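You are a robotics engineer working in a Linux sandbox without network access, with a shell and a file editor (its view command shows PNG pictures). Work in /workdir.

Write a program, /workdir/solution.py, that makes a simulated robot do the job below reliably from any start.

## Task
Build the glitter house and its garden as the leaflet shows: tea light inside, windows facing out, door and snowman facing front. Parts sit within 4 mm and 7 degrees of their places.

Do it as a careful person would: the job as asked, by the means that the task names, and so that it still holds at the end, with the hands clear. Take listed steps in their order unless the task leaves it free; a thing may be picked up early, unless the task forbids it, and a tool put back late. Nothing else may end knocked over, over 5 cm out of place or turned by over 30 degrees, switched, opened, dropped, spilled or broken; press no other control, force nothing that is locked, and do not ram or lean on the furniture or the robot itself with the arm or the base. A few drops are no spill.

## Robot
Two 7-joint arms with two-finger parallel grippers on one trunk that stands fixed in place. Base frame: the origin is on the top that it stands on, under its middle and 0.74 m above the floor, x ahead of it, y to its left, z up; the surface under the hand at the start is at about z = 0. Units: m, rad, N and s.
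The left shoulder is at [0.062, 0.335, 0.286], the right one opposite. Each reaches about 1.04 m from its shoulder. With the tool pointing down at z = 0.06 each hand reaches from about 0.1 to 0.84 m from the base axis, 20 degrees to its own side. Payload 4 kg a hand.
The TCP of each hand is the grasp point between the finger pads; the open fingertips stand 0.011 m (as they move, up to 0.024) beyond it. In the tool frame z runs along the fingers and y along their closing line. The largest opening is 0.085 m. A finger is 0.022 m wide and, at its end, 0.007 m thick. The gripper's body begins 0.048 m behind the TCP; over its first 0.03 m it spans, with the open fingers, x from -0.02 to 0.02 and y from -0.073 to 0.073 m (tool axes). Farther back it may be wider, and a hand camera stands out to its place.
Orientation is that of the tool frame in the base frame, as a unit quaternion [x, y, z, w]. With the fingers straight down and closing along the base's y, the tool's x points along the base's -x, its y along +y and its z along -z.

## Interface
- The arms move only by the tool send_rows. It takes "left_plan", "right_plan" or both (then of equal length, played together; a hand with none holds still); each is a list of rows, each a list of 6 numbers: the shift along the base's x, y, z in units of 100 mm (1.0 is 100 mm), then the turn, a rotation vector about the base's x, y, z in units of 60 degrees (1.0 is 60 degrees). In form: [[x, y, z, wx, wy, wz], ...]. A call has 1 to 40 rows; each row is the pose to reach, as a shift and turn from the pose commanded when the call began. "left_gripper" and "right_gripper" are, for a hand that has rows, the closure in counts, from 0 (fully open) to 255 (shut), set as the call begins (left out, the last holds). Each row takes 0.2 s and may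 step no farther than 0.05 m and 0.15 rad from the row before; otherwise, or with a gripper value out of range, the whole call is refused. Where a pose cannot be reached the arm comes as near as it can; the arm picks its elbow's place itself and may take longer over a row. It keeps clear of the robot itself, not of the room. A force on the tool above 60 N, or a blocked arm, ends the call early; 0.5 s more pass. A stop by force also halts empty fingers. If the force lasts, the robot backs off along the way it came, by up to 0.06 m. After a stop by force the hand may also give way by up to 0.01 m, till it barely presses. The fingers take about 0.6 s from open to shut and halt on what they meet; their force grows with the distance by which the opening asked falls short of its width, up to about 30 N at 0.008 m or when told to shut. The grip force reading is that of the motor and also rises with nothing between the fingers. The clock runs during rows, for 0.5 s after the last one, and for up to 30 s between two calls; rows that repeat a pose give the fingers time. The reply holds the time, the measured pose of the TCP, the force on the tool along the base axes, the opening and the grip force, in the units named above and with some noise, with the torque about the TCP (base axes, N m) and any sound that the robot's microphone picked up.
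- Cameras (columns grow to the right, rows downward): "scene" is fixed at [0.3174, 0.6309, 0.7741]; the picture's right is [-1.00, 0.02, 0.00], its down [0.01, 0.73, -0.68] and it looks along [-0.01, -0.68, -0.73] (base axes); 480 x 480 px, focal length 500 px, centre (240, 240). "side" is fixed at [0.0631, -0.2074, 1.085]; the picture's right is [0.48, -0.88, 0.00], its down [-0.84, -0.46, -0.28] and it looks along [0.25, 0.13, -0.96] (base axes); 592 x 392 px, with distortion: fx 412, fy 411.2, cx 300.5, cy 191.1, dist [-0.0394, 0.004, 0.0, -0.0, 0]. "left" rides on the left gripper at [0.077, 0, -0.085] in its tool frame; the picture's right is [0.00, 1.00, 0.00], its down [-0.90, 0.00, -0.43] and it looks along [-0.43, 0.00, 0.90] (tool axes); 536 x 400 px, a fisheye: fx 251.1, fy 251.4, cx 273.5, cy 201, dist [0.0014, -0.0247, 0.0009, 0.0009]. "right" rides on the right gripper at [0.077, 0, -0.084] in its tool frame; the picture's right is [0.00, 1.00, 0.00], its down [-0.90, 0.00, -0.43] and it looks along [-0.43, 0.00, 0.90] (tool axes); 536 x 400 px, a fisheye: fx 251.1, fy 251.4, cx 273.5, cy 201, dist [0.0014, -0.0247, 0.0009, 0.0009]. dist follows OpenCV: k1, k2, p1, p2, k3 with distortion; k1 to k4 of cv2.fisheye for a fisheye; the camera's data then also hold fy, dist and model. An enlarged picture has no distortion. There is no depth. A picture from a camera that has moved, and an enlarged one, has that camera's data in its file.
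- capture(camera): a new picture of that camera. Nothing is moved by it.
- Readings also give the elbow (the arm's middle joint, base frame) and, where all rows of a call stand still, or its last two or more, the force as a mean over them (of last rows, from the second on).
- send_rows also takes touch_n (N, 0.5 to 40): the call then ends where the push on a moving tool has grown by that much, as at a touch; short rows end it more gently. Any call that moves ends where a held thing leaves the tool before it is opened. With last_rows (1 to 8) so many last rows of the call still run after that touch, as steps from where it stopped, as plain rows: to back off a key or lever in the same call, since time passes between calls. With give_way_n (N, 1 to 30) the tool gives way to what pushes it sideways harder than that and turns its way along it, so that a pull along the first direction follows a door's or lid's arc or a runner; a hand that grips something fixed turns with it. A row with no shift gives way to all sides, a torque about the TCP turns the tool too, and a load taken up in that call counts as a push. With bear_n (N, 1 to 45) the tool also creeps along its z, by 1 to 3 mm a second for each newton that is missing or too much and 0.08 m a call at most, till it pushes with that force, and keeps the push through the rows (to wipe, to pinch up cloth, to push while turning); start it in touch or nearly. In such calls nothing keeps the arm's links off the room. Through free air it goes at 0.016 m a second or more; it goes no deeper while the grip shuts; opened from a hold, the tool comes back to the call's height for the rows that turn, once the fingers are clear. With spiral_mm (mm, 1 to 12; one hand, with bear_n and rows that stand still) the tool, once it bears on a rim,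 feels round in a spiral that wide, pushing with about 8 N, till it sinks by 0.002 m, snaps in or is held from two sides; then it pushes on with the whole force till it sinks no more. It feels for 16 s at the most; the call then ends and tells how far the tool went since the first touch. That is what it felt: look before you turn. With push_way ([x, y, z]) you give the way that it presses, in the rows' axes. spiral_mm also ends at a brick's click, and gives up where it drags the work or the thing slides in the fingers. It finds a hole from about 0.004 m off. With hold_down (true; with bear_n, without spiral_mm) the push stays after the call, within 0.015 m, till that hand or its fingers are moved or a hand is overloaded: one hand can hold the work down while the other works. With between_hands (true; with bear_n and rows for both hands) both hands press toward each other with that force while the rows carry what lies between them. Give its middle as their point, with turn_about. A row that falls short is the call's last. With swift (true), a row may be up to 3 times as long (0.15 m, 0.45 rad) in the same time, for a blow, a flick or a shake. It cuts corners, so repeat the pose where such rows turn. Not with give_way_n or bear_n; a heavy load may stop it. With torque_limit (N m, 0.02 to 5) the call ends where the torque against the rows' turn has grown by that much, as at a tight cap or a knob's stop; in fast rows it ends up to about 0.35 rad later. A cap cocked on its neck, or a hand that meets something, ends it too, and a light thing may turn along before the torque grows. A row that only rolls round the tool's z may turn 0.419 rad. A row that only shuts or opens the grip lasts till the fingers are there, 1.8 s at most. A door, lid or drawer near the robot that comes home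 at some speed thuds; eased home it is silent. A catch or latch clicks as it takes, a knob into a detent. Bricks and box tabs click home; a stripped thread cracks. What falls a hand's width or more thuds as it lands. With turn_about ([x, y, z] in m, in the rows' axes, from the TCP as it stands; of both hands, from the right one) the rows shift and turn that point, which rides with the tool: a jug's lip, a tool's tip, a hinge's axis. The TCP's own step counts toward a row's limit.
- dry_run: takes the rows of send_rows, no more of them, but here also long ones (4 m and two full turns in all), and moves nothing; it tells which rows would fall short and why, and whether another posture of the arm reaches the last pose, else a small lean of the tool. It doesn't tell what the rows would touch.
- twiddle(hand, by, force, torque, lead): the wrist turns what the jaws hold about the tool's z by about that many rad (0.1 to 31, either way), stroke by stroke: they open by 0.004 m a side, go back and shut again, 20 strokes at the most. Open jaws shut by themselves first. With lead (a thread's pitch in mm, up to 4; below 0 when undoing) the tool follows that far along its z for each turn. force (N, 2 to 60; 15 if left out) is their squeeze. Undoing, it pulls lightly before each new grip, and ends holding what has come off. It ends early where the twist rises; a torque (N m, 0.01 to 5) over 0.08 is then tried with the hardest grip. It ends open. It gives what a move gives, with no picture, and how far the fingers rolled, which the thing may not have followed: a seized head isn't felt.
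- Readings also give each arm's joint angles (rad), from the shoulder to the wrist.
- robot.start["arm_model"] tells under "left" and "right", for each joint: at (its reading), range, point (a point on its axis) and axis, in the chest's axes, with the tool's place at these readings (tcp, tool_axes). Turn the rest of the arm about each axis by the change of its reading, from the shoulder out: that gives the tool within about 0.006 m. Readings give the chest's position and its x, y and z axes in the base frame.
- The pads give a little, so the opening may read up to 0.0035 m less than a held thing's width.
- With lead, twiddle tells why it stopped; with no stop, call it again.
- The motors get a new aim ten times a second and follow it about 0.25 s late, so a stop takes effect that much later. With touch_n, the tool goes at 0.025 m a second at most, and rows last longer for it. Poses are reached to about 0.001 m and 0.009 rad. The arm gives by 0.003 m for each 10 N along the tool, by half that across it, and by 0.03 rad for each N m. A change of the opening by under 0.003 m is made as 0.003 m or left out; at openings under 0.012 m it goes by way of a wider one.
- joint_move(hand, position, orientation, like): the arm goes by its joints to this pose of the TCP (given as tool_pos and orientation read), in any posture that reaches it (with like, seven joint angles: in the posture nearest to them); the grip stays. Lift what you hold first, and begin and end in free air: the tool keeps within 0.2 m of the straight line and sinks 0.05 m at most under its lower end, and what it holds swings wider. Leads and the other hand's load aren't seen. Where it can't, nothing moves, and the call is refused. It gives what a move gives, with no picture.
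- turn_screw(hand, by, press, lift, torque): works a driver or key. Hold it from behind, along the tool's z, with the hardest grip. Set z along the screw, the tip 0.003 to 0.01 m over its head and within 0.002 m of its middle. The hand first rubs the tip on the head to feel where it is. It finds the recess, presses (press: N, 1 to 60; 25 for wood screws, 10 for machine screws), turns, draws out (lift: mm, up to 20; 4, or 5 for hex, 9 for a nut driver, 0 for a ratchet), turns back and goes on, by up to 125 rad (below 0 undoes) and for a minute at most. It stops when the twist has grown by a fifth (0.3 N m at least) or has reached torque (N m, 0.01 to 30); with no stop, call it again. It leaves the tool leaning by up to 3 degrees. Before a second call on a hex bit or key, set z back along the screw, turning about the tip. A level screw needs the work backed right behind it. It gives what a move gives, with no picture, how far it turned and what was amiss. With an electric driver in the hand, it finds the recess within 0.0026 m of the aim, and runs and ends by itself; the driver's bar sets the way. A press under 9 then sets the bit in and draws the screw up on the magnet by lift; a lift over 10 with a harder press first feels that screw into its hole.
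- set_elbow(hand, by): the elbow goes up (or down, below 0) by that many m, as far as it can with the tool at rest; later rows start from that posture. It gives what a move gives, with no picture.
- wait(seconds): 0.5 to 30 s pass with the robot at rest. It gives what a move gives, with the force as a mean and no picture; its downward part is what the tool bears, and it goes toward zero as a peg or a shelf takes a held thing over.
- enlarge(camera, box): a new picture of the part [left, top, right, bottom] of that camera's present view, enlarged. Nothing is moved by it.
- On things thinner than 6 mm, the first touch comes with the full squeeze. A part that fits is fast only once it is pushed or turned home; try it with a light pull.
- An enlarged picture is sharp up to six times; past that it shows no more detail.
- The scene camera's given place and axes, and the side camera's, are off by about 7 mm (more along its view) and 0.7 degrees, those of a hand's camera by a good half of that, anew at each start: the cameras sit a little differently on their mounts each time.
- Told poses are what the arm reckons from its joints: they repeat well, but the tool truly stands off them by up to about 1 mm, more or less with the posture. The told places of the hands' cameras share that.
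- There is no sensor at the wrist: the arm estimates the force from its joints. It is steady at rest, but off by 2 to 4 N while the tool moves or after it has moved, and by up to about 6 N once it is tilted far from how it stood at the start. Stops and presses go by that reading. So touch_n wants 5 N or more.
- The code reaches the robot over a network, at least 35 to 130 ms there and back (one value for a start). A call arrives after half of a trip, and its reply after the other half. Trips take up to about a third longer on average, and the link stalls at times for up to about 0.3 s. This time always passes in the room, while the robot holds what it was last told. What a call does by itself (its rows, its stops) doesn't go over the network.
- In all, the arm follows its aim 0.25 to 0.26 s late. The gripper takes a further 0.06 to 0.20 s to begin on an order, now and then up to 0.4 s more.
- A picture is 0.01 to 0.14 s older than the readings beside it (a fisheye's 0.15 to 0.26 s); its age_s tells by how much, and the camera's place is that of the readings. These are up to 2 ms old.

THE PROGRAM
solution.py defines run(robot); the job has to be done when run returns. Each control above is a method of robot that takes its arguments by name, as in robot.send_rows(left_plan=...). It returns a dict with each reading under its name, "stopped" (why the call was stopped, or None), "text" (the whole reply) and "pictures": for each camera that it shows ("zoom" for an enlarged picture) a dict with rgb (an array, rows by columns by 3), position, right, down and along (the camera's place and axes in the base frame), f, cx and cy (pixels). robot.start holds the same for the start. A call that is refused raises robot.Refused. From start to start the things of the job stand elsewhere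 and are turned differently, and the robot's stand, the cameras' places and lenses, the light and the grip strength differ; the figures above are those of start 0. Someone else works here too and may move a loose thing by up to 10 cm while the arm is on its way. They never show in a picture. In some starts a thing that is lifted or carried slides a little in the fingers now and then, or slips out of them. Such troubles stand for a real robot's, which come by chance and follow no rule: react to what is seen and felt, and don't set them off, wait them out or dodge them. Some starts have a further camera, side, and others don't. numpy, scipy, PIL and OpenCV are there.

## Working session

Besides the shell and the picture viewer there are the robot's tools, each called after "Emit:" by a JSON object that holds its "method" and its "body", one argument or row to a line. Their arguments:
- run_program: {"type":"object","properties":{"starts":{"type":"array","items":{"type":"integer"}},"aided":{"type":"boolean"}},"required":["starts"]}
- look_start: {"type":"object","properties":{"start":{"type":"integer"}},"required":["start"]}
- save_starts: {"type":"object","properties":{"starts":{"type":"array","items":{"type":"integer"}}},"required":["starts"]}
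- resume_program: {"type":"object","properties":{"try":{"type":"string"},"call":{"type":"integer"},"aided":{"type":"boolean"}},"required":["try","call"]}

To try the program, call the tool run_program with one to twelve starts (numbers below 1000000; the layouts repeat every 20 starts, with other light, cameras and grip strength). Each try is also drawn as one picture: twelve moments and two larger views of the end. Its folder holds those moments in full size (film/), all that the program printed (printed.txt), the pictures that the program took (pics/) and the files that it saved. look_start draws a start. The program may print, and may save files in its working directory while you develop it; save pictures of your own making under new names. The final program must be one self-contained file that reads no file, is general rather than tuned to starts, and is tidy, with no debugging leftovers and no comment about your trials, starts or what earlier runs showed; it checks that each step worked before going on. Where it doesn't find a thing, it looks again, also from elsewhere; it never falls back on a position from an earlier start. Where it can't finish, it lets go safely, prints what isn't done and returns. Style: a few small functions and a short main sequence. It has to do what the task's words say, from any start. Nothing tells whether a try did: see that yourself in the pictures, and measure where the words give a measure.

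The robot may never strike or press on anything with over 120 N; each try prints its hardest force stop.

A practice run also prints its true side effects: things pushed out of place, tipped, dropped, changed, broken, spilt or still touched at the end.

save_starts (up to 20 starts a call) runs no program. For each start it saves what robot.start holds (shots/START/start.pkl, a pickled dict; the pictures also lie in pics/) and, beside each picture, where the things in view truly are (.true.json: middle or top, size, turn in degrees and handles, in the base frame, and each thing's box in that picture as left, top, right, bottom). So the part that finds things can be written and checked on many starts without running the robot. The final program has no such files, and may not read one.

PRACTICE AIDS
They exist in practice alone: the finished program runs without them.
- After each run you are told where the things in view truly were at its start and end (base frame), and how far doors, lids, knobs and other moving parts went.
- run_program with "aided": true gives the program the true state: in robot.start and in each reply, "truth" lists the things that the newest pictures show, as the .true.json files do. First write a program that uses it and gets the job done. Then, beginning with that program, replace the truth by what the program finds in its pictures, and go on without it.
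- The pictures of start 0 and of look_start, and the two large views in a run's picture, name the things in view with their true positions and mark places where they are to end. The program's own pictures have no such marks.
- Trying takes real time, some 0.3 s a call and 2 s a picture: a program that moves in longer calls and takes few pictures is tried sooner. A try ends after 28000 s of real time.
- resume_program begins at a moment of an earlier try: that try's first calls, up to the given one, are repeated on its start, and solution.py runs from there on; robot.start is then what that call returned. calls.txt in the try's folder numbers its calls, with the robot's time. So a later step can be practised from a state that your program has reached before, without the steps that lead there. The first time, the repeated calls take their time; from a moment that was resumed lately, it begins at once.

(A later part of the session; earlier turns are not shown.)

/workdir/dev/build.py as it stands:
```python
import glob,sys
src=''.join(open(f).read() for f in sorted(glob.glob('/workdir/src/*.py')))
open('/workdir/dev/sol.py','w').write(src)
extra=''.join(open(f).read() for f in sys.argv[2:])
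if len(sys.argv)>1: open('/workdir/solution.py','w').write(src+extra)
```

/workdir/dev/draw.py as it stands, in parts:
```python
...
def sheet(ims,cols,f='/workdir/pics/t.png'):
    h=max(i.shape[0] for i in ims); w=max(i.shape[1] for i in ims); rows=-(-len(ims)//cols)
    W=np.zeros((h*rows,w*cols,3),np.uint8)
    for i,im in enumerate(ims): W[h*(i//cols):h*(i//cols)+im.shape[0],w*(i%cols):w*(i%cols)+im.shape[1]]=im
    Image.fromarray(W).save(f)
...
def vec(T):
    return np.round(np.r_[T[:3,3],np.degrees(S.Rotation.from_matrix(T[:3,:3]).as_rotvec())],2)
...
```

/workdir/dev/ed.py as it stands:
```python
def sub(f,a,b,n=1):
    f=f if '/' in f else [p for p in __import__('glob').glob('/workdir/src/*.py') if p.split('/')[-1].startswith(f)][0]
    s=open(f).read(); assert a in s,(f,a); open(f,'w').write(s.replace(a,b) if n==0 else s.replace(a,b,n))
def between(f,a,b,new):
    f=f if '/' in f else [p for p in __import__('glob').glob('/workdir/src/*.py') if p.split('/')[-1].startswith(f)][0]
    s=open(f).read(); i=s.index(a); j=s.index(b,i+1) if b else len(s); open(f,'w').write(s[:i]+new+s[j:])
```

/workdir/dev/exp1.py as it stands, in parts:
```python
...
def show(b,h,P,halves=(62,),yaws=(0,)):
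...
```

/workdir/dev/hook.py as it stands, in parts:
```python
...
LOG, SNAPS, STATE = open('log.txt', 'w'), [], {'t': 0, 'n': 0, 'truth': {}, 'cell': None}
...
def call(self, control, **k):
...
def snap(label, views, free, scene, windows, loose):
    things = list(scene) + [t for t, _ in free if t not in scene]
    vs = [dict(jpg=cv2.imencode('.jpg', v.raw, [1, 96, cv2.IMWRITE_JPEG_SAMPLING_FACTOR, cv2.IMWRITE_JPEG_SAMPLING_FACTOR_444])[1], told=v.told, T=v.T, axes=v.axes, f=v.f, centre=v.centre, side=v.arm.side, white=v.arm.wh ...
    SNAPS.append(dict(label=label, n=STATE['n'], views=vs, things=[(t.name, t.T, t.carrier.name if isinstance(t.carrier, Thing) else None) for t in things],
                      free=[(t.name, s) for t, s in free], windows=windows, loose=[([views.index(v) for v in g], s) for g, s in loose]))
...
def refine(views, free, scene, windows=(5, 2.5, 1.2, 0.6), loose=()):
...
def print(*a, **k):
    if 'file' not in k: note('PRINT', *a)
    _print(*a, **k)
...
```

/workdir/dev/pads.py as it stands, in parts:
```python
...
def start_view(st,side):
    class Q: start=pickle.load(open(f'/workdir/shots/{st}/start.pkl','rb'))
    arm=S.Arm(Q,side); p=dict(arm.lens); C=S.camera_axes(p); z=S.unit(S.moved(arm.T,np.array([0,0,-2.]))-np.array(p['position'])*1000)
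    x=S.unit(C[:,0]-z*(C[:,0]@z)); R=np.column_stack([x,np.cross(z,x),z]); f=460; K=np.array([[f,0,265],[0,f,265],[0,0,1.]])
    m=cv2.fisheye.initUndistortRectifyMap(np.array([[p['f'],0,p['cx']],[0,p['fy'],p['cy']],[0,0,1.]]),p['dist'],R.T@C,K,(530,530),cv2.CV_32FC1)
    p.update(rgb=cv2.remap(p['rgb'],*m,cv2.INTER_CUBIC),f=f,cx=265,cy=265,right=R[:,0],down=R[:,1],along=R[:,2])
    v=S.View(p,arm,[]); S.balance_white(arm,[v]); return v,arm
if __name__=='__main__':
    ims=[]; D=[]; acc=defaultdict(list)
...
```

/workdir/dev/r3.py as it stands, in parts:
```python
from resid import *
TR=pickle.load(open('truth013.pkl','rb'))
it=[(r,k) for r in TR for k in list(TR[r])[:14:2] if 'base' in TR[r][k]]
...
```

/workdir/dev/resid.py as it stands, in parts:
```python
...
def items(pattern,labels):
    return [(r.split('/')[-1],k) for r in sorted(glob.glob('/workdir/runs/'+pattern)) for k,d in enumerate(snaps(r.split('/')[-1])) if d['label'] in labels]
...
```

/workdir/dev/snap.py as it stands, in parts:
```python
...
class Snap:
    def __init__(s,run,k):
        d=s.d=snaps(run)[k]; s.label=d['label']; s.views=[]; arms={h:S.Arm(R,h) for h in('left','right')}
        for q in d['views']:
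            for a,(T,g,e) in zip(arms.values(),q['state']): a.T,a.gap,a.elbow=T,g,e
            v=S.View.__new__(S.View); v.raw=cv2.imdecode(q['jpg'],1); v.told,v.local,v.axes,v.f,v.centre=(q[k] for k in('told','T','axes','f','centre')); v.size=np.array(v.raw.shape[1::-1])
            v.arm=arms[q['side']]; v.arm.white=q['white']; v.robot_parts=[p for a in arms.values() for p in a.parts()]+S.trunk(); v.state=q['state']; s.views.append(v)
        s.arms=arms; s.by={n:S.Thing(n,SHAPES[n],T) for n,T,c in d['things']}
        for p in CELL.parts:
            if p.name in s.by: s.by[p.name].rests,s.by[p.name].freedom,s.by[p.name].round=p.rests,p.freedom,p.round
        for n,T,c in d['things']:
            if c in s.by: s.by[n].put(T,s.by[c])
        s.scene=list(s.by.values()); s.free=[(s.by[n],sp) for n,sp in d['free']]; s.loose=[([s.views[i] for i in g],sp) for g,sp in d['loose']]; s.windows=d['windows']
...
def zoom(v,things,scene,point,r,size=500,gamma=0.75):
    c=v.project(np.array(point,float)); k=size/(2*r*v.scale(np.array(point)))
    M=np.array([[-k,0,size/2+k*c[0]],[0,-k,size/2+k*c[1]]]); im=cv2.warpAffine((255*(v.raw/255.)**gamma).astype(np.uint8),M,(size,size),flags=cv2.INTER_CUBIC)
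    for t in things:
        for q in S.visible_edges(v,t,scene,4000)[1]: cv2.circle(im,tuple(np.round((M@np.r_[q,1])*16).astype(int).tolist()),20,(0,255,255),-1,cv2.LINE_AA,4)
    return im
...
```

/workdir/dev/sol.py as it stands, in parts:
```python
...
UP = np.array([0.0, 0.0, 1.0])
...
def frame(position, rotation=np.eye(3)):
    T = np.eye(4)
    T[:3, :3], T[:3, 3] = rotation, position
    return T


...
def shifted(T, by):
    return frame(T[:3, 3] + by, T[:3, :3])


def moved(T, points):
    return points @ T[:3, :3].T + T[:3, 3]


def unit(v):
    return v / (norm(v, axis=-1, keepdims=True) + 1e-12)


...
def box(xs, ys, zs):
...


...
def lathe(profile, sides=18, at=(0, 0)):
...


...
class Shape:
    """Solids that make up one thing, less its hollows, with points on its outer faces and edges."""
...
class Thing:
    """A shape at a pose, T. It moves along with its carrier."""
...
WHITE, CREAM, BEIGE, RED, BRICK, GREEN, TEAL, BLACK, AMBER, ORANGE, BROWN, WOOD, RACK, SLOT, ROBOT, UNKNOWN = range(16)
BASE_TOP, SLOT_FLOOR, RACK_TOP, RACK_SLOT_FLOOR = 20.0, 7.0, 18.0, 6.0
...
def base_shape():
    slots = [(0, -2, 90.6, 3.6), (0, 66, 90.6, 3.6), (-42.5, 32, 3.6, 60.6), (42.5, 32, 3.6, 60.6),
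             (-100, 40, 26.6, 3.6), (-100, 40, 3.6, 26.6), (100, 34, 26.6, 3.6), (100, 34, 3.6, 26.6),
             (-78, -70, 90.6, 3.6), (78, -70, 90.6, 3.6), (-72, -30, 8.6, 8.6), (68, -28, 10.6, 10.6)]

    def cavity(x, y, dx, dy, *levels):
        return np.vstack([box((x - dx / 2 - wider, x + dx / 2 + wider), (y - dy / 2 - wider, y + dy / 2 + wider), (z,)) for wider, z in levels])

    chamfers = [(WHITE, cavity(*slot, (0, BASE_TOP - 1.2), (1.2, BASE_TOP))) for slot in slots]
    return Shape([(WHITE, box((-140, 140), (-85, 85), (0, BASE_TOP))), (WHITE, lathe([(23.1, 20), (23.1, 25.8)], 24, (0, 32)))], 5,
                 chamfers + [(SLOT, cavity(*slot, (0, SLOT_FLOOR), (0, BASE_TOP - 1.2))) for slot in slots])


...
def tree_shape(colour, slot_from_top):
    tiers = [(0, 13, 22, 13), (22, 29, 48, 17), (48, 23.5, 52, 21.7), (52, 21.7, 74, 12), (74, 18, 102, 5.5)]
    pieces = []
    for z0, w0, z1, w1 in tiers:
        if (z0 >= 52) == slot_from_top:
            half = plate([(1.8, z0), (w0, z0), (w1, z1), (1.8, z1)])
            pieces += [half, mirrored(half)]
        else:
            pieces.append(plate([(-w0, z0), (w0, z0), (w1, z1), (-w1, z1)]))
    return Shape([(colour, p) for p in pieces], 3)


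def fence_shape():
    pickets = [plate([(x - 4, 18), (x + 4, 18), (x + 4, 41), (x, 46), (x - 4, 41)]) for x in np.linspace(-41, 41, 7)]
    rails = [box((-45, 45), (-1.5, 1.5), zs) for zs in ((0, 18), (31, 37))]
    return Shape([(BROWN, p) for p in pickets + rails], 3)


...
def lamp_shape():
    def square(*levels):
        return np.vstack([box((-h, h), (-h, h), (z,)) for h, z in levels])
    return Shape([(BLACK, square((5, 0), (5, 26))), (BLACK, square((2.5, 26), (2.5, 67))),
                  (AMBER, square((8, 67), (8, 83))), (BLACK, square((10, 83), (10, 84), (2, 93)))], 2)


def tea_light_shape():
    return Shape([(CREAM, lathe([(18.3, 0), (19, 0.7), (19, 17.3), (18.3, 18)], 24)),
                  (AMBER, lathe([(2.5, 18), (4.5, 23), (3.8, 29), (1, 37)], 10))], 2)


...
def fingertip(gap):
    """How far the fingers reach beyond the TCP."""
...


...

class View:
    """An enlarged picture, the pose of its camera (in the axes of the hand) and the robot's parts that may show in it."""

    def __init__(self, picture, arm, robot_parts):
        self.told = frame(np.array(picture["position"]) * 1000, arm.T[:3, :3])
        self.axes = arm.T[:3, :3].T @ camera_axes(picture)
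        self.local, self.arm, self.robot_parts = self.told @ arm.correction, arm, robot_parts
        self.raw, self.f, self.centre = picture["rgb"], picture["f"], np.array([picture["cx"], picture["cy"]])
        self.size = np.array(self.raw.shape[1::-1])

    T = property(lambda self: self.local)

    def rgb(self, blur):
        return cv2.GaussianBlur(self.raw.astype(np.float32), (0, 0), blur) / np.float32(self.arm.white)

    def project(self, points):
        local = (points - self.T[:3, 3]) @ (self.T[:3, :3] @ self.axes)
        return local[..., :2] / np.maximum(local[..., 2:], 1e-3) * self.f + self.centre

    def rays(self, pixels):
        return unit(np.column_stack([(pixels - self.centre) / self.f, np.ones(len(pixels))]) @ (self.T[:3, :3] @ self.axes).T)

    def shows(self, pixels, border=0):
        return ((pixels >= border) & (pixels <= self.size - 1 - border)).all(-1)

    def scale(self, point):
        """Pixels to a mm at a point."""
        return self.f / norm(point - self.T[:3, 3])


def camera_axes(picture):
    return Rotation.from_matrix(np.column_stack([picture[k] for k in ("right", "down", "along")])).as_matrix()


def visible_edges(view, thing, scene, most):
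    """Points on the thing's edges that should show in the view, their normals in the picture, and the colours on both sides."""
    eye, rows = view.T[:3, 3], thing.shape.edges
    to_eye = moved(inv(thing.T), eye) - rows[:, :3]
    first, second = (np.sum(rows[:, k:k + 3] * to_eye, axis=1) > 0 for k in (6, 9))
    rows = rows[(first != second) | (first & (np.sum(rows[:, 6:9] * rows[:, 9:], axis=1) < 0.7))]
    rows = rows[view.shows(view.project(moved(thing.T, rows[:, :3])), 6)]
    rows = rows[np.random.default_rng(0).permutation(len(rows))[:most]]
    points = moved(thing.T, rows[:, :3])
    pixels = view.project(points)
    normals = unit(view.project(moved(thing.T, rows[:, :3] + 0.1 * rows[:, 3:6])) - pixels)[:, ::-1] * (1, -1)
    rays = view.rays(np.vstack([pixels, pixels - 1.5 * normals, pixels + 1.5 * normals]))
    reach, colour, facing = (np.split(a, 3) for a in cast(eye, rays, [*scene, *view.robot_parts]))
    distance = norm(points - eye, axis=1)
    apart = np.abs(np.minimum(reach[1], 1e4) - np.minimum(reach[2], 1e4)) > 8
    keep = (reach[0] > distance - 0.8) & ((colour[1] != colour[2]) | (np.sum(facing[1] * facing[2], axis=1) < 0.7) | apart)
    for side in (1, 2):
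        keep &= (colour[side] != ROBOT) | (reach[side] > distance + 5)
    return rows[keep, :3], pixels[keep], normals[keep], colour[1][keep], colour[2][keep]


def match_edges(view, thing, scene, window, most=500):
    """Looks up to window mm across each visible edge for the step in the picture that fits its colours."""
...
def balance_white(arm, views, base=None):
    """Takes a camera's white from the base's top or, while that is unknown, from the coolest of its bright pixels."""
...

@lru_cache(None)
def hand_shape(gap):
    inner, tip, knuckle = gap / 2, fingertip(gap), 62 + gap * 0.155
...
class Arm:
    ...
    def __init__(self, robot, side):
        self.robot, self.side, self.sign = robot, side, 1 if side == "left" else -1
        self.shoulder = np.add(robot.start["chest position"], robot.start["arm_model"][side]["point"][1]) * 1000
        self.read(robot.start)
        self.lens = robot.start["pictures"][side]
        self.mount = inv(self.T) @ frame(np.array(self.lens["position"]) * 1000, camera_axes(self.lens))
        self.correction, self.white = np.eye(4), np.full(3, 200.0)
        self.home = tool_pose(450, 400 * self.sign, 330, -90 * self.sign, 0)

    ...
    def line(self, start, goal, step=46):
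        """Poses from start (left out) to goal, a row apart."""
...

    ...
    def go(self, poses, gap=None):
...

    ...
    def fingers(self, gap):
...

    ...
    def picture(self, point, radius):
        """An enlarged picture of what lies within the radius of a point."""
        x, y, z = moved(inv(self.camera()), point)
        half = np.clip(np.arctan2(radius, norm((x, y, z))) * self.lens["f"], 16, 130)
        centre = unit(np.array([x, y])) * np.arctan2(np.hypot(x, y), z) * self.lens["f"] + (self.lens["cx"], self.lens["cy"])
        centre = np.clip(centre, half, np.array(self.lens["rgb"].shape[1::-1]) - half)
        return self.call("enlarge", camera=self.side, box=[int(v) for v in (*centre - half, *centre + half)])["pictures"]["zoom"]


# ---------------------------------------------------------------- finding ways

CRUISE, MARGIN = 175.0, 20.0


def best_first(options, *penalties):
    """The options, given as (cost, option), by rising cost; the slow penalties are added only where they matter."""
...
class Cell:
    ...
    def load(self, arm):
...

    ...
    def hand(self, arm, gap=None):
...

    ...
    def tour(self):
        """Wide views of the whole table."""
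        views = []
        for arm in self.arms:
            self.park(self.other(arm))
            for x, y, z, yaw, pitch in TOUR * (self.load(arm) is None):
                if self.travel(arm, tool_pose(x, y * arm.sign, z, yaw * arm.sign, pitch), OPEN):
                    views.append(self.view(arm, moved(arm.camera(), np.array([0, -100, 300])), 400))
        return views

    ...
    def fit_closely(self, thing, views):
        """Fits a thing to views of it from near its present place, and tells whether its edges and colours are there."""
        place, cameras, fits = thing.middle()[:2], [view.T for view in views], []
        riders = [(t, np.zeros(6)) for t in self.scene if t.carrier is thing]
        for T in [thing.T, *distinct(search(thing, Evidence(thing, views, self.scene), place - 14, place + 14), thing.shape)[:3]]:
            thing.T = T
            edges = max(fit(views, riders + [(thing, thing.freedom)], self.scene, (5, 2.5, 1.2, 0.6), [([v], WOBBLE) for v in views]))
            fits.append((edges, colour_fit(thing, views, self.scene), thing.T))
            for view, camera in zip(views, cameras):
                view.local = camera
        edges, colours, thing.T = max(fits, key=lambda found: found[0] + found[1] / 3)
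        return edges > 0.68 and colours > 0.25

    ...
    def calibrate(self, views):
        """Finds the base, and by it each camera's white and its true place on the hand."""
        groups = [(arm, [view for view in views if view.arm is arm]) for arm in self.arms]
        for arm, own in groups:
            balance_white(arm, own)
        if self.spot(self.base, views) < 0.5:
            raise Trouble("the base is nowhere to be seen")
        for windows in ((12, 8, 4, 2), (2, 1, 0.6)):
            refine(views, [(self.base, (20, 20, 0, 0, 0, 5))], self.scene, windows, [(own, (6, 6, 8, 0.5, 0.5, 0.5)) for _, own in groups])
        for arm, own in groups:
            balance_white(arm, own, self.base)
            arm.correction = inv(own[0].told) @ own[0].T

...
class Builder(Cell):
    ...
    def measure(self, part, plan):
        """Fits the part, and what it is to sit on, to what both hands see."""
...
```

View /workdir/pics/t.png

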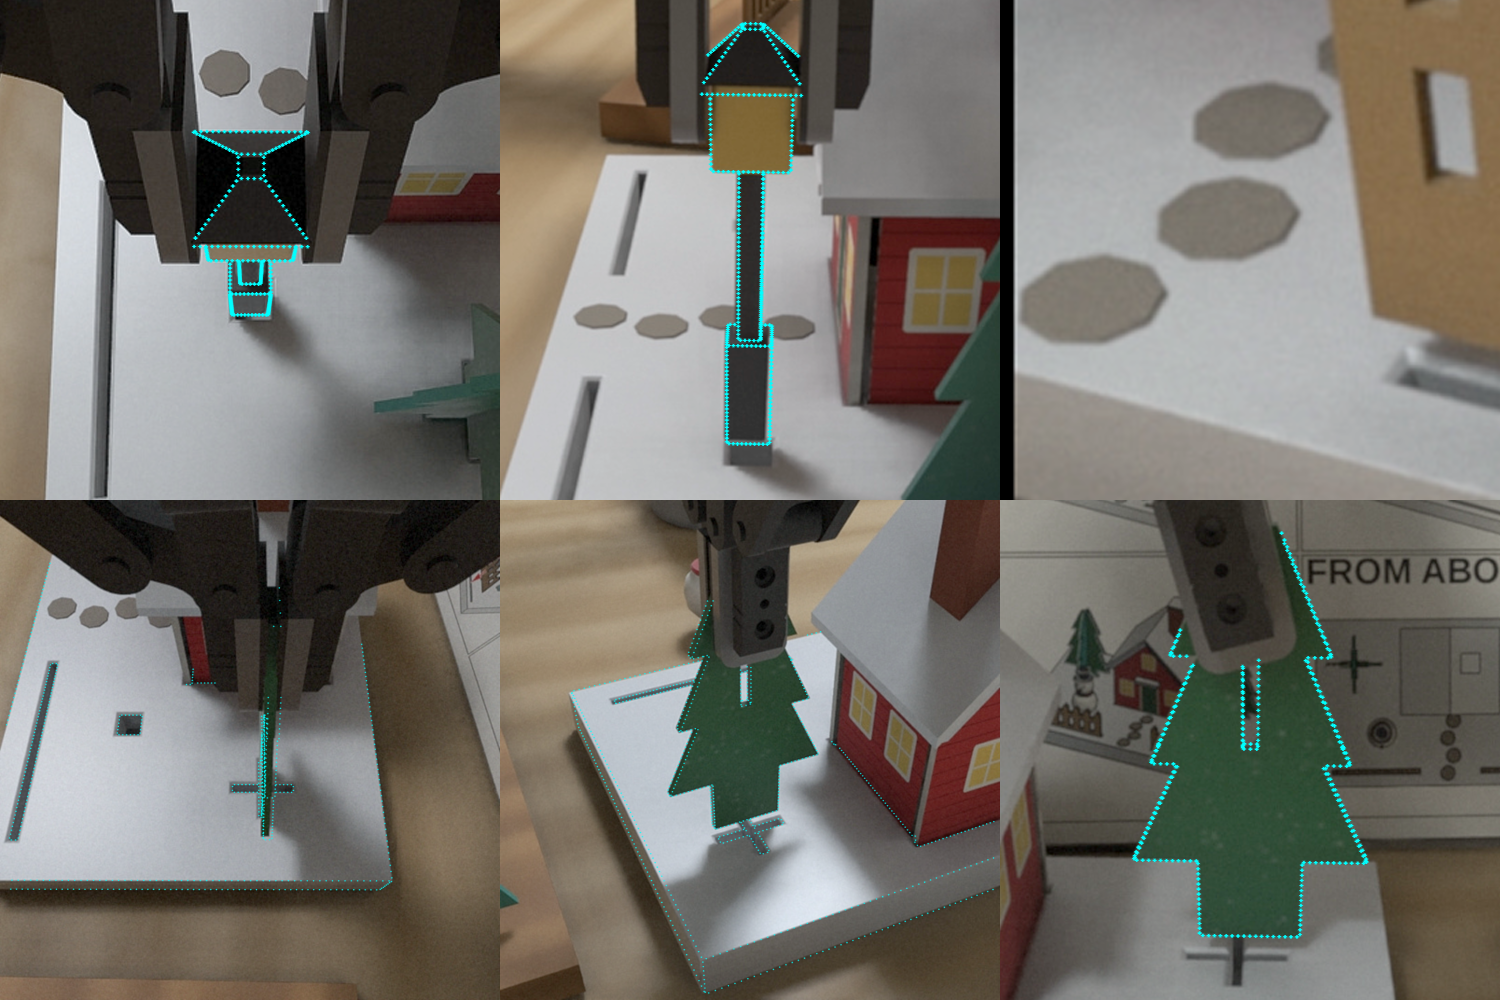

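```bash
cd /workdir/dev; export OMP_NUM_THREADS=1; cp -r ../src /tmp/src_013; cat > e1.py <<'E'
from ed import *
between('c','class View:','    def shows(','''class View:
    """An enlarged picture, the pose of its camera (T), which rides on a hand (local), and the robot's parts that may show in it."""

    def __init__(self, picture, arm, robot_parts=()):
        self.told, self.mount = arm.T, inv(arm.T) @ camera_pose(picture)
        self.local, self.arm, self.robot_parts = arm.T @ arm.correction, arm, list(robot_parts)
        self.raw, self.f, self.centre = picture["rgb"], picture["f"], np.array([picture["cx"], picture["cy"]])
        self.size = np.array(self.raw.shape[1::-1])

    T = property(lambda self: self.local @ self.mount)

    def rgb(self, blur):
        return cv2.GaussianBlur(self.raw.astype(np.float32), (0, 0), blur) / np.float32(self.arm.white)

    def project(self, points):
        local = moved(inv(self.T), points)
        return local[..., :2] / np.maximum(local[..., 2:], 1e-3) * self.f + self.centre

    def rays(self, pixels):
        return unit(np.column_stack([(pixels - self.centre) / self.f, np.ones(len(pixels))]) @ self.T[:3, :3].T)

''')
between('c','def camera_axes','def visible_edges','''def camera_pose(picture):
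    axes = Rotation.from_matrix(np.column_stack([picture[k] for k in ("right", "down", "along")]))
    return frame(np.array(picture["position"]) * 1000, axes.as_matrix())


''')
sub('d','inv(self.T) @ frame(np.array(self.lens["position"]) * 1000, camera_axes(self.lens))','inv(self.T) @ camera_pose(self.lens)')
sub('d','''@lru_cache(None)
def trunk():''','''def pads_shape(gap):
    """The finger pads as their own camera sees them."""
    tip = fingertip(gap)
    pad = np.array([(x, y, z) for x, y in ((-11, 0), (9, 0), (11, 1.2), (11, 7.5), (-11, 7.5)) for z in (-37.5, 0)])
    finger = [(BLACK, pad), (ROBOT, box((-12, 12), (7, 14), (-45, -5))), (ROBOT, box((-19, 19), (-1, 20), (-70, -35)))]
    return Shape([(colour, (p + (0, gap / 2, tip)) * (1, side, 1)) for colour, p in finger for side in (1, -1)], 1.5)


@lru_cache(None)
def trunk():''')
sub('d','''        return self.call("enlarge", camera=self.side, box=[int(v) for v in (*centre - half, *centre + half)])["pictures"]["zoom"]
''','''        return self.call("enlarge", camera=self.side, box=[int(v) for v in (*centre - half, *centre + half)])["pictures"]["zoom"]

    def locate_camera(self):
        """Finds where the camera truly sits on the hand, by the open fingers."""
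        view, pads = View(self.picture(self.T[:3, 3], 50), self), Thing("pads", pads_shape(self.gap), self.T)
        balance_white(self, [view])
        refine([view], [(pads, np.zeros(6))], [], (12, 8, 4, 2, 1, 0.6), [([view], (6, 6, 6, 0, 0, 0))])
        self.correction = inv(view.told) @ view.local
''')
sub('f','[(own, (6, 6, 8, 0.5, 0.5, 0.5)) for _, own in groups])','[(own, (0, 0, 0, 0.5, 0.5, 0.5)) for _, own in groups])')
sub('f',"inv(own[0].told) @ own[0].T","inv(own[0].told) @ own[0].local")
sub('f',"and by it each camera's white and its true place on the hand.","and by it each camera's white and how it is truly turned on the hand.")
sub('f',"[view.T for view in views], []","[view.local for view in views], []")
sub('f','''        for arm in self.arms:
            arm.go(arm.line(arm.T, shifted(arm.T, UP * (330''','''        for arm in self.arms:
            arm.locate_camera()
            arm.go(arm.line(arm.T, shifted(arm.T, UP * (330''')
sub('b','''    return Shape([(WHITE, box((-140, 140), (-85, 85), (0, BASE_TOP))), (WHITE, lathe([(23.1, 20), (23.1, 25.8)], 24, (0, 32)))], 5,
''','''    stones = [(BEIGE, lathe([(8, 20), (8, 20.3)], 10, at)) for at in ((3, -18), (-3, -36), (3, -54), (-3, -72))]
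    return Shape([(WHITE, box((-140, 140), (-85, 85), (0, BASE_TOP))), (WHITE, lathe([(23.1, 20), (23.1, 25.8)], 24, (0, 32))), *stones], 5,
''')
sub('b','(x + 4, 41), (x, 46), (x - 4, 41)','(x + 4, 42.8), (x, 47.8), (x - 4, 42.8)')
between('b','    return Shape([(BLACK, square((5, 0)','def tea_light','''    return Shape([(BLACK, square((4.8, 0), (4.8, 26))), (BLACK, square((2.65, 26), (2.65, 66.7))),
                  (AMBER, square((7.8, 66.7), (7.8, 84))), (BLACK, square((9.8, 84), (1.6, 93.2)))], 2)


''')
sub('b','(48, 23.5, 52, 21.7), (52, 21.7, 74, 12)','(48, 24, 51.7, 22.3), (51.7, 22.3, 74, 12)')
sub('b','(z0 >= 52)','(z0 > 50)')
sub('/workdir/dev/snap.py',"""v.told,v.local,v.axes,v.f,v.centre=(q[k] for k in('told','T','axes','f','centre')); v.size""","""v.f,v.centre=q['f'],q['centre']
            if 'axes' in q: v.told=arms[q['side']].T; v.mount=S.inv(v.told)@q['told']@S.frame((0,0,0),q['axes']); v.local=q['T']@S.frame((0,0,0),q['axes'])@S.inv(v.mount)
            else: v.told,v.mount,v.local=q['told'],q['mount'],q['local']
            v.size""")
sub('/workdir/dev/hook.py',"told=v.told, T=v.T, axes=v.axes,","told=v.told, local=v.local, mount=v.mount,")
sub('/workdir/dev/hook.py',"state=v.state)","state=getattr(v, 'state', None))")
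sub('/workdir/dev/hook.py',"SNAPS.append(dict(label=label,","SNAPS.append(dict(truth=STATE['truth'], label=label,")
sub('/workdir/dev/pads.py',"C=S.camera_axes(p)","C=S.camera_pose(p)[:3,:3]")
E
python3 e1.py && python3 build.py && cat > evalm.py <<'E'
# relative error of measure() against the truth, with the new calibration
from pads import *
from snap import snaps
from multiprocessing import Pool
TR=pickle.load(open('truth013.pkl','rb'))
def calib(run):
    s=Snap(run,0); st=int(run.split('start')[1]); C={}
    for side in('left','right'):
        v,arm=start_view(st,side); S.refine([v],[(S.Thing('pads',S.pads_shape(arm.gap),arm.T),np.zeros(6))],[],(12,8,4,2,1,.6),[([v],(6,6,6,0,0,0))])
        for w in s.views:
            if w.arm.side==side: w.local=w.told@S.inv(v.told)@v.local
    for w in((12,8,4,2),(2,1,.6)): sh=S.refine(s.views,s.free,s.scene,w,[(g,(0,0,0,.5,.5,.5)) for g,_ in s.loose])
    return {g[0].arm.side:S.inv(g[0].told)@g[0].local for g,_ in s.loose},s.by['base'].T,sh
def mid(t): return S.moved(t.T,t.shape.middle*((0,0,1) if 'head' in t.name else (1,1,23/23.9) if 'fence' in t.name else 1))
def one(a):
    run,var=a; C,B,sh=CAL[run]; out=[]
    for k,tr in TR[run].items():
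        s=Snap(run,k)
        for v in s.views: v.local=v.told@C[v.arm.side]
        s.by['base'].T=B
        if var: exec(var)
        sh=s.refine(); e=[tr[n]-mid(s.by[n]) for n in tr]
        out.append((list(tr)[1],run[9:],k,e[1]-e[0],e[0],sh[-1],[vec(S.inv(v.told@C[v.arm.side])@v.local) for v in s.views]))
    return out
if __name__=='__main__':
    try: CAL=pickle.load(open('/tmp/cal.pkl','rb'))
    except Exception:
        with Pool(2) as p: CAL=dict(zip(TR,p.map(calib,TR)))
        pickle.dump(CAL,open('/tmp/cal.pkl','wb'))
        for r,(C,B,sh) in CAL.items(): print(r,[vec(c) for c in C.values()],vec(B)[:2],np.round(sh,2))
    for var in sys.argv[1:] or ['']:
        with Pool(2) as p: R=sum(p.map(one,[(r,var) for r in TR]),[])
        E=np.array([r[3] for r in R]); h=S.norm(E[:,:2],axis=1)
        print(var,'\n rms',np.sqrt((E**2).mean(0)).round(2),'mean',E.mean(0).round(2),'>1.2:',(h>1.2).sum(),'>1.6:',(h>1.6).sum(),'of',len(R),'base',np.array([r[4] for r in R]).std(0).round(2),'wobble',np.array([r[6] for r in R]).std(0).round(2).tolist())
        print('  ',*[f'{r[0][:10]} {r[1]}#{r[2]}:{r[3].round(1).tolist()}'.replace(', ',',') for r,q in zip(R,h) if q>1.45])
E
rm -f /tmp/cal.pkl; time python3 evalm.py 2>&1 | tail
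```

```text
013_start1 [array([-0.39,  1.32,  6.59, -0.33, -0.22,  0.33]), array([ 1.72,  2.  ,  3.76, -0.17,  0.26, -0.28])] [316.65 -49.91] [0.76]
013_start13 [array([-2.82,  5.29,  3.43, -0.1 ,  0.01,  0.04]), array([-1.13, -0.67,  0.49, -0.37,  0.08,  0.22])] [309.24  -9.28] [0.88]
013_start3 [array([-3.49, -3.21, -0.05,  0.23,  0.52, -0.15]), array([-4.81,  3.87,  4.32, -0.23, -0.1 , -0.35])] [369.56  -2.29] [0.75]
013_start7 [array([1.77, 2.52, 8.44, 0.26, 0.35, 0.07]), array([-2.18, -1.06,  3.18,  0.04, -0.01,  0.48])] [310.2   18.09] [0.75]
013_start8 [array([ 0.31, -1.6 , -5.04,  0.04,  0.49,  0.3 ]), array([ 0.24,  1.82,  1.72,  0.1 ,  0.37, -0.09])] [347.92  42.76] [0.81]
 
 rms [0.6  0.77 0.88] mean [0.14 0.06 0.62] >1.2: 17 >1.6: 9 of 102 base [0.65 0.74 0.49] wobble [[0.11, 0.49, 0.1, 0.02, 0.01, 0.02], [0.6, 0.72, 0.41, 0.1, 0.09, 0.11]]
   back wall 1#16:[0.1,-1.5,1.3] right gree 13#46:[-0.3,1.9,0.3] back wall 3#15:[-1.2,1.6,-0.7] right fenc 3#84:[-0.3,1.7,-0.0] roof 7#53:[2.1,2.1,2.8] roof 7#54:[2.7,1.9,2.4] left fence 7#100:[0.6,-2.4,0.6] left fence 7#102:[-0.1,-1.6,0.6] back wall 8#15:[-1.0,1.4,0.1] right teal 8#66:[0.6,-1.7,-0.2]
real	0m27.975s
user	0m45.647s
sys	0m4.502s
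```

```bash
cd /workdir/dev; export OMP_NUM_THREADS=1; cat > z.py <<'E'
from evalm import *
CAL=pickle.load(open('/tmp/cal.pkl','rb')); ims=[]
for a in sys.argv[1:]:
    st,k=a.split('#'); run='013_start'+st; k=int(k); C,B,sh=CAL[run]; s=Snap(run,k); tr=TR[run][k]
    for v in s.views: v.local=v.told@C[v.arm.side]
    s.by['base'].T=B; sh=s.refine()
    print(a,np.round(sh,2),[(tr[n]-mid(s.by[n])).round(1) for n in tr],[vec(S.inv(v.told@C[v.arm.side])@v.local) for v in s.views])
    ims+=s.show(520)
sheet(ims,4 if len(ims)>4 else 2)
E
python3 z.py 7#53 7#100 3#84 3#15 2>&1 | tail
```

```text
7#53 [0.84 0.54] [array([ 0.5, -0.2,  0.1]), array([2.6, 2. , 2.9])] [array([-0.04,  0.05, -0.02, -0.  ,  0.  , -0.01]), array([-0.26, -1.49, -0.05,  0.12, -0.09,  0.14])]
7#100 [0.71 0.82] [array([-0.1,  1. , -0. ]), array([ 0.5, -1.4,  0.5])] [array([ 0.  ,  0.07,  0.01, -0.  ,  0.  , -0.  ]), array([-0.6 , -1.22,  0.35,  0.1 , -0.07,  0.01])]
3#84 [0.72 0.79] [array([ 0.2, -0.7,  0.3]), array([-0. ,  1.1,  0.3])] [array([ 0.08, -0.65,  0.01,  0.01,  0.  , -0.02]), array([ 0.63, -0.79, -0.7 ,  0.12, -0.07,  0.09])]
3#15 [0.76 0.82] [array([ 1.3, -0.7, -0.1]), array([ 0.1,  1. , -0.8])] [array([ 0.01,  0.69,  0.05, -0.  , -0.01,  0.02]), array([0.3 , 0.54, 0.08, 0.02, 0.19, 0.14])]
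```

View /workdir/pics/t.png

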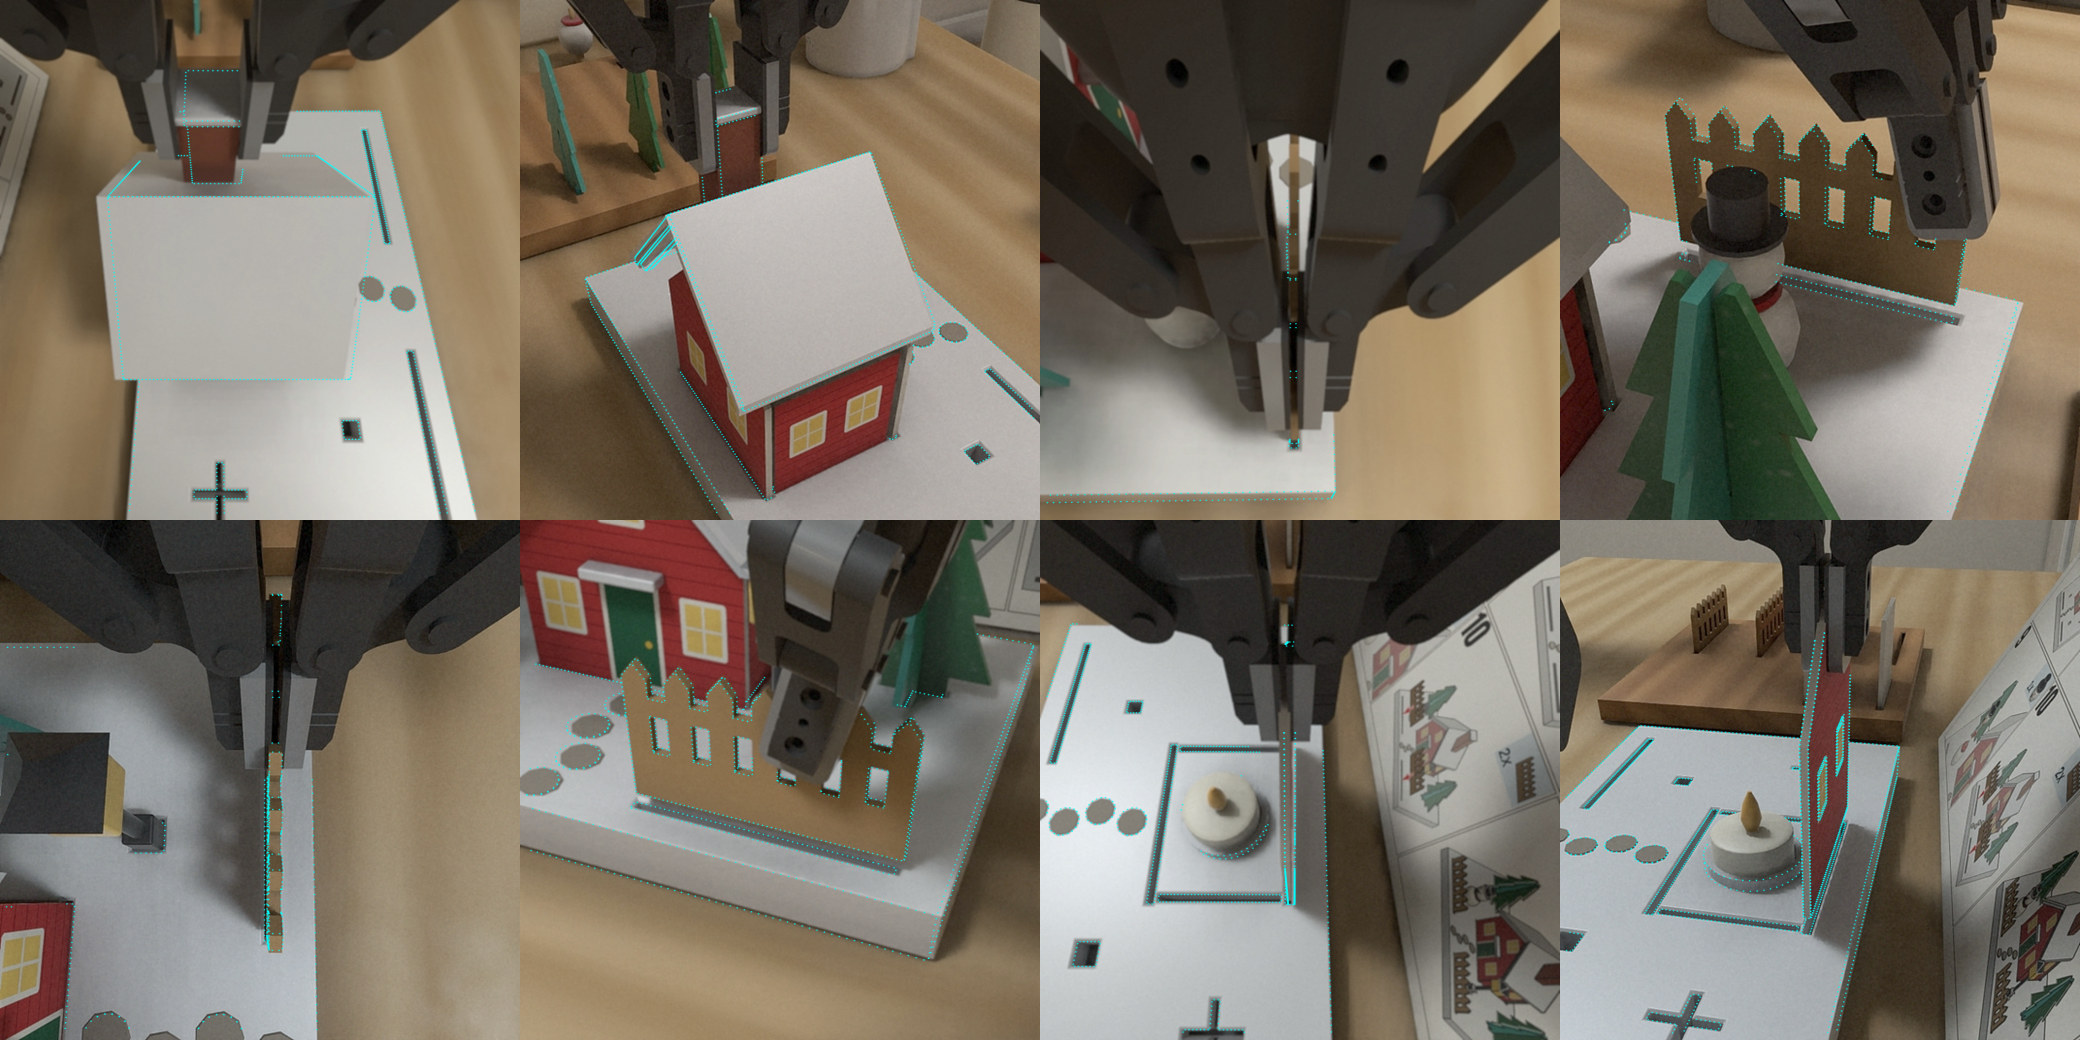

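```bash
cd /workdir/dev; export OMP_NUM_THREADS=1; cat > vars.py <<'E'
def recentre(s):
    t,sp=s.free[-1]; arm=s.views[0].arm; sp=np.array(sp,float)
    if sp[:3].min()<0.2:
        ax=int(sp[:3].argmin()); L=S.inv(arm.T)@t.T; y=np.sign(L[1,ax])*np.array([0,1.,0]); c=np.array([21,8,70.]) if t.name=='roof' else np.array([0,0,50.])
        R=S.Rotation.align_vectors([y],[L[:3,ax]])[0].as_matrix(); p=S.moved(L,c); p[1]=0; L[:3,:3]=R@L[:3,:3]; L[:3,3]=p-L[:3,:3]@c; t.T=arm.T@L
def pin(s):
    t,sp=s.free[-1]; sp=np.array(sp,float); s.free[-1]=(t,np.where(sp<0.2,0,sp))
def wob(s,a,b): s.loose=[(g,S.WOBBLE*k) for (g,_),k in zip(s.loose,(a,b))]
def flat(s):
    s.free=[(t,(2,2,0,0,0,1) if t.name=='base' else sp) for t,sp in s.free]
def most(n): S.match_edges.__defaults__=(n,)
E
sed -i 's/^def one(a):/exec(open("vars.py").read())\ndef one(a):/' evalm.py
python3 evalm.py "recentre(s)" "recentre(s);pin(s)" "recentre(s);pin(s);wob(s,.02,1.5)" "recentre(s);pin(s);wob(s,.02,.2)" "recentre(s);pin(s);wob(s,.02,.5);flat(s)" "recentre(s);wob(s,.02,.5);flat(s);most(1500)" "recentre(s);pin(s);wob(s,.02,.5);flat(s);most(1500)" 2>&1 | cut -c1-420
```

```text
recentre(s) 
 rms [0.5  0.74 0.82] mean [0.09 0.03 0.59] >1.2: 15 >1.6: 8 of 102 base [0.66 0.75 0.5 ] wobble [[0.11, 0.47, 0.11, 0.02, 0.01, 0.02], [0.62, 0.69, 0.41, 0.1, 0.09, 0.11]]
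   back wall 1#16:[0.1,-1.5,1.2] right gree 13#46:[-0.3,1.9,0.3] back wall 3#15:[-1.2,1.5,-0.6] right fenc 3#84:[-0.3,1.7,-0.0] left fence 7#100:[0.6,-2.4,0.6] left fence 7#102:[-0.1,-1.6,0.6] back wall 8#15:[-1.0,1.4,0.0] right teal 8#66:[0.6,-1.7,-0.2] right teal 8#67:[-0.3,-2.0,-1.0]
recentre(s);pin(s) 
 rms [0.5  0.73 0.81] mean [0.09 0.05 0.57] >1.2: 15 >1.6: 8 of 102 base [0.66 0.75 0.49] wobble [[0.11, 0.47, 0.1, 0.02, 0.01, 0.02], [0.62, 0.7, 0.4, 0.1, 0.09, 0.11]]
   back wall 1#16:[0.1,-1.5,1.2] right gree 13#46:[-0.3,2.0,0.3] back wall 3#15:[-1.3,1.3,-0.5] right fenc 3#84:[-0.3,1.7,-0.0] left fence 7#100:[0.6,-2.4,0.5] left fence 7#102:[-0.2,-1.6,0.6] back wall 8#15:[-0.9,1.3,0.0] left teal  8#61:[-0.9,1.3,-0.5] right teal 8#66:[0.6,-1.7,-0.1] right teal 8#67:[-0.4,-1.7,-0.8]
recentre(s);pin(s);wob(s,.02,1.5) 
 rms [0.5  0.82 0.86] mean [0.14 0.03 0.6 ] >1.2: 20 >1.6: 8 of 102 base [0.72 0.87 0.53] wobble [[0.0, 0.0, 0.0, 0.0, 0.0, 0.0], [0.68, 0.79, 0.42, 0.1, 0.1, 0.12]]
   back wall 1#16:[0.1,-1.5,1.3] right teal 1#106:[1.0,1.3,0.0] right gree 13#46:[-0.2,1.9,0.3] back wall 3#14:[-0.1,2.6,-0.6] back wall 3#15:[-0.4,1.7,-0.4] right fenc 3#84:[0.5,1.7,-0.3] left wall 7#29:[1.3,-0.7,0.9] right wall 7#41:[1.3,-0.7,0.7] left fence 7#100:[0.5,-2.4,0.5] left fence 7#102:[-0.2,-1.6,0.5] left teal  8#61:[-1.1,1.6,-0.7] right teal 8#66:[0.6,-1.9,-0.2] right teal 8#67:[-0.2,-2.0,-1.2]
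recentre(s);pin(s);wob(s,.02,.2) 
 rms [0.64 0.92 0.97] mean [ 0.11 -0.03  0.42] >1.2: 25 >1.6: 14 of 102 base [0.75 0.77 0.8 ] wobble [[0.0, 0.0, 0.0, 0.0, 0.0, 0.0], [0.06, 0.08, 0.03, 0.01, 0.01, 0.01]]
   tea light 1#10:[-1.6,-0.3,0.1] tea light 3#10:[0.2,-1.6,2.2] left wall 7#29:[1.5,-0.8,0.5] left wall 7#30:[1.3,-1.1,0.9] roof 7#53:[-0.8,2.0,2.2] roof 7#54:[-0.2,1.7,1.8] left teal  7#72:[1.4,0.6,0.6] street lam 7#84:[-0.2,-1.7,-1.3] left fence 7#100:[1.9,-1.0,1.2] left fence 7#102:[0.8,-1.4,1.3] right fenc 7#109:[0.6,-1.4,2.1] back wall 8#14:[-1.0,3.7,-1.3] back wall 8#15:[-0.5,3.6,-0.7] door wall 8#31:[-0.4,1.6,
recentre(s);pin(s);wob(s,.02,.5);flat(s) 
 rms [0.7  0.83 0.72] mean [ 0.06 -0.    0.18] >1.2: 27 >1.6: 15 of 102 base [0.91 0.88 0.34] wobble [[0.0, 0.0, 0.0, 0.0, 0.0, 0.0], [0.3, 0.33, 0.19, 0.04, 0.05, 0.02]]
   left green 1#86:[1.8,0.4,0.4] street lam 1#112:[-0.2,-1.8,-0.7] roof 13#36:[-0.9,-1.1,0.1] right gree 13#46:[-0.1,2.5,0.2] snowman bo 3#72:[2.3,-0.1,-0.4] left wall 7#29:[1.3,-0.8,0.6] left wall 7#30:[1.2,-1.1,0.9] right wall 7#41:[1.5,-0.6,0.7] roof 7#53:[-0.8,1.5,1.0] roof 7#54:[-0.3,1.7,1.1] right gree 7#67:[1.8,-0.5,-0.8] left fence 7#100:[1.4,-1.9,1.0] left fence 7#102:[0.7,-1.6,1.3] right fenc 7#109:[0.6,-1.
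recentre(s);wob(s,.02,.5);flat(s);most(1500) 
 rms [0.68 0.8  0.75] mean [0.03 0.05 0.24] >1.2: 23 >1.6: 12 of 102 base [0.88 0.9  0.33] wobble [[0.0, 0.0, 0.0, 0.0, 0.0, 0.0], [0.46, 0.46, 0.27, 0.06, 0.06, 0.04]]
   back wall 1#15:[-1.7,0.4,0.0] left green 1#86:[1.8,0.4,0.4] street lam 1#112:[-0.8,2.5,-0.5] back wall 3#14:[-0.1,1.9,-0.5] snowman bo 3#72:[2.3,-0.1,-0.4] left wall 7#29:[1.4,-0.4,0.9] left wall 7#30:[1.2,-0.8,1.1] right wall 7#41:[1.5,-0.3,0.6] roof 7#53:[-0.8,1.4,0.6] right gree 7#67:[1.7,-0.5,-0.8] left fence 7#100:[1.0,-1.5,0.6] back wall 8#14:[-1.8,2.4,-1.3] back wall 8#15:[-0.9,1.6,-0.1] left teal  8#61:[-1
recentre(s);pin(s);wob(s,.02,.5);flat(s);most(1500) 
 rms [0.66 0.79 0.74] mean [0.05 0.03 0.24] >1.2: 23 >1.6: 13 of 102 base [0.88 0.9  0.34] wobble [[0.0, 0.0, 0.0, 0.0, 0.0, 0.0], [0.45, 0.46, 0.27, 0.06, 0.06, 0.04]]
   left green 1#86:[1.8,0.4,0.4] street lam 1#112:[-0.9,2.4,-0.8] back wall 3#14:[-0.2,1.9,-0.6] snowman bo 3#72:[2.3,-0.1,-0.4] left wall 7#29:[1.4,-0.8,0.8] left wall 7#30:[1.2,-1.1,1.1] right wall 7#41:[1.5,-0.6,0.7] roof 7#53:[-0.8,1.4,0.7] right gree 7#67:[1.8,-0.5,-0.8] left fence 7#100:[1.0,-1.5,0.6] right fenc 7#109:[0.6,-1.3,0.6] back wall 8#14:[-1.4,1.7,-1.0] back wall 8#15:[-0.8,1.5,-0.0] left teal  8#61:[
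```

```bash
cd /workdir/dev; export OMP_NUM_THREADS=1; python3 evalm.py "recentre(s);pin(s);wob(s,1,4)" "recentre(s);pin(s);wob(s,1,2);most(1500)" "recentre(s);pin(s);wob(s,1,2);s.windows=(6,3,1.5,1.5,1.5,.8,.8)" "recentre(s);pin(s);wob(s,1,2);s.free=[(t,(2,2,0,0,0,1) if t.name=='base' else sp) for t,sp in s.free];s.loose=[(g,np.r_[sp[:3],sp[3:]*3]) for g,sp in s.loose]" 2>&1 | cut -c1-420
```

```text
recentre(s);pin(s);wob(s,1,4) 
 rms [0.5  0.96 0.89] mean [0.11 0.1  0.62] >1.2: 15 >1.6: 7 of 102 base [0.67 0.67 0.42] wobble [[0.2, 0.63, 0.24, 0.05, 0.04, 0.04], [0.83, 0.94, 0.71, 0.17, 0.15, 0.2]]
   back wall 1#16:[0.1,-1.6,1.4] right gree 13#45:[-0.9,1.9,0.8] right gree 13#46:[-0.7,4.7,0.1] back wall 3#15:[-0.9,4.7,-1.7] right fenc 3#84:[-0.3,1.6,0.4] left fence 7#100:[0.8,-2.5,0.8] left fence 7#102:[0.1,-1.9,1.1]
recentre(s);pin(s);wob(s,1,2);most(1500) 
 rms [0.49 0.81 0.88] mean [0.11 0.05 0.64] >1.2: 10 >1.6: 5 of 102 base [0.63 0.74 0.44] wobble [[0.3, 0.65, 0.27, 0.09, 0.06, 0.08], [0.73, 0.78, 0.51, 0.12, 0.12, 0.17]]
   back wall 1#16:[0.1,-1.6,1.3] back wall 3#15:[-0.8,4.6,-2.0] right fenc 3#84:[-0.4,1.9,0.4] right fenc 3#85:[-0.6,1.5,0.8] left fence 7#100:[0.5,-2.7,0.7] left fence 7#102:[0.1,-2.0,1.1]
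recentre(s);pin(s);wob(s,1,2);s.windows=(6,3,1.5,1.5,1.5,.8,.8) 
 rms [0.5  0.72 0.84] mean [0.11 0.05 0.6 ] >1.2: 11 >1.6: 5 of 102 base [0.63 0.65 0.43] wobble [[0.26, 0.64, 0.26, 0.06, 0.04, 0.05], [0.66, 0.7, 0.48, 0.12, 0.11, 0.14]]
   right gree 13#46:[-0.6,2.0,0.0] back wall 3#15:[-1.0,2.2,-1.1] right fenc 3#84:[-0.4,1.8,0.1] right fenc 3#85:[-0.7,1.4,0.7] left fence 7#100:[0.8,-2.4,0.8] left fence 7#102:[0.1,-1.9,1.0]
recentre(s);pin(s);wob(s,1,2);s.free=[(t,(2,2,0,0,0,1) if t.name=='base' else sp) for t,sp in s.free];s.loose=[(g,np.r_[sp[:3],sp[3:]*3]) for g,sp in s.loose] 
 rms [0.52 0.83 0.81] mean [0.13 0.1  0.53] >1.2: 15 >1.6: 5 of 102 base [0.68 0.64 0.35] wobble [[0.3, 0.64, 0.36, 0.19, 0.13, 0.14], [0.7, 0.6, 0.49, 0.22, 0.16, 0.21]]
   back wall 1#16:[0.1,-1.6,1.3] right gree 13#45:[-1.0,1.9,0.5] right gree 13#46:[-0.6,4.2,0.4] back wall 3#15:[-0.7,3.2,-1.4] left fence 7#100:[0.6,-2.3,0.8] left fence 7#102:[0.2,-1.7,1.0]
```

```bash
cd /workdir/dev; export OMP_NUM_THREADS=1; cat > z2.py <<'E'
from evalm import *
CAL=pickle.load(open('/tmp/cal.pkl','rb')); ims=[]
for a,pts in (('3#84',[(30,-70,20),(130,-75,20),(135,-20,20)]),('7#100',[(-35,-70,20),(-130,-72,20),(-135,-30,20)])):
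    st,k=a.split('#'); run='013_start'+st; k=int(k); C,B,sh=CAL[run]; s=Snap(run,k); tr=TR[run][k]
    for v in s.views: v.local=v.told@C[v.arm.side]
    b=s.by['base']; b.T=B; sh=s.refine()
    for p in pts: ims.append(zoom(s.views[1],[t for t,_ in s.free],s.scene,S.moved(b.T,np.array(p,float)),20,420))
    ims.append(zoom(s.views[0],[t for t,_ in s.free],s.scene,S.moved(b.T,np.array(pts[k==100],float)),22,420))
sheet(ims,4)
E
python3 z2.py 2>&1 | tail
```

```text
(no output)
```

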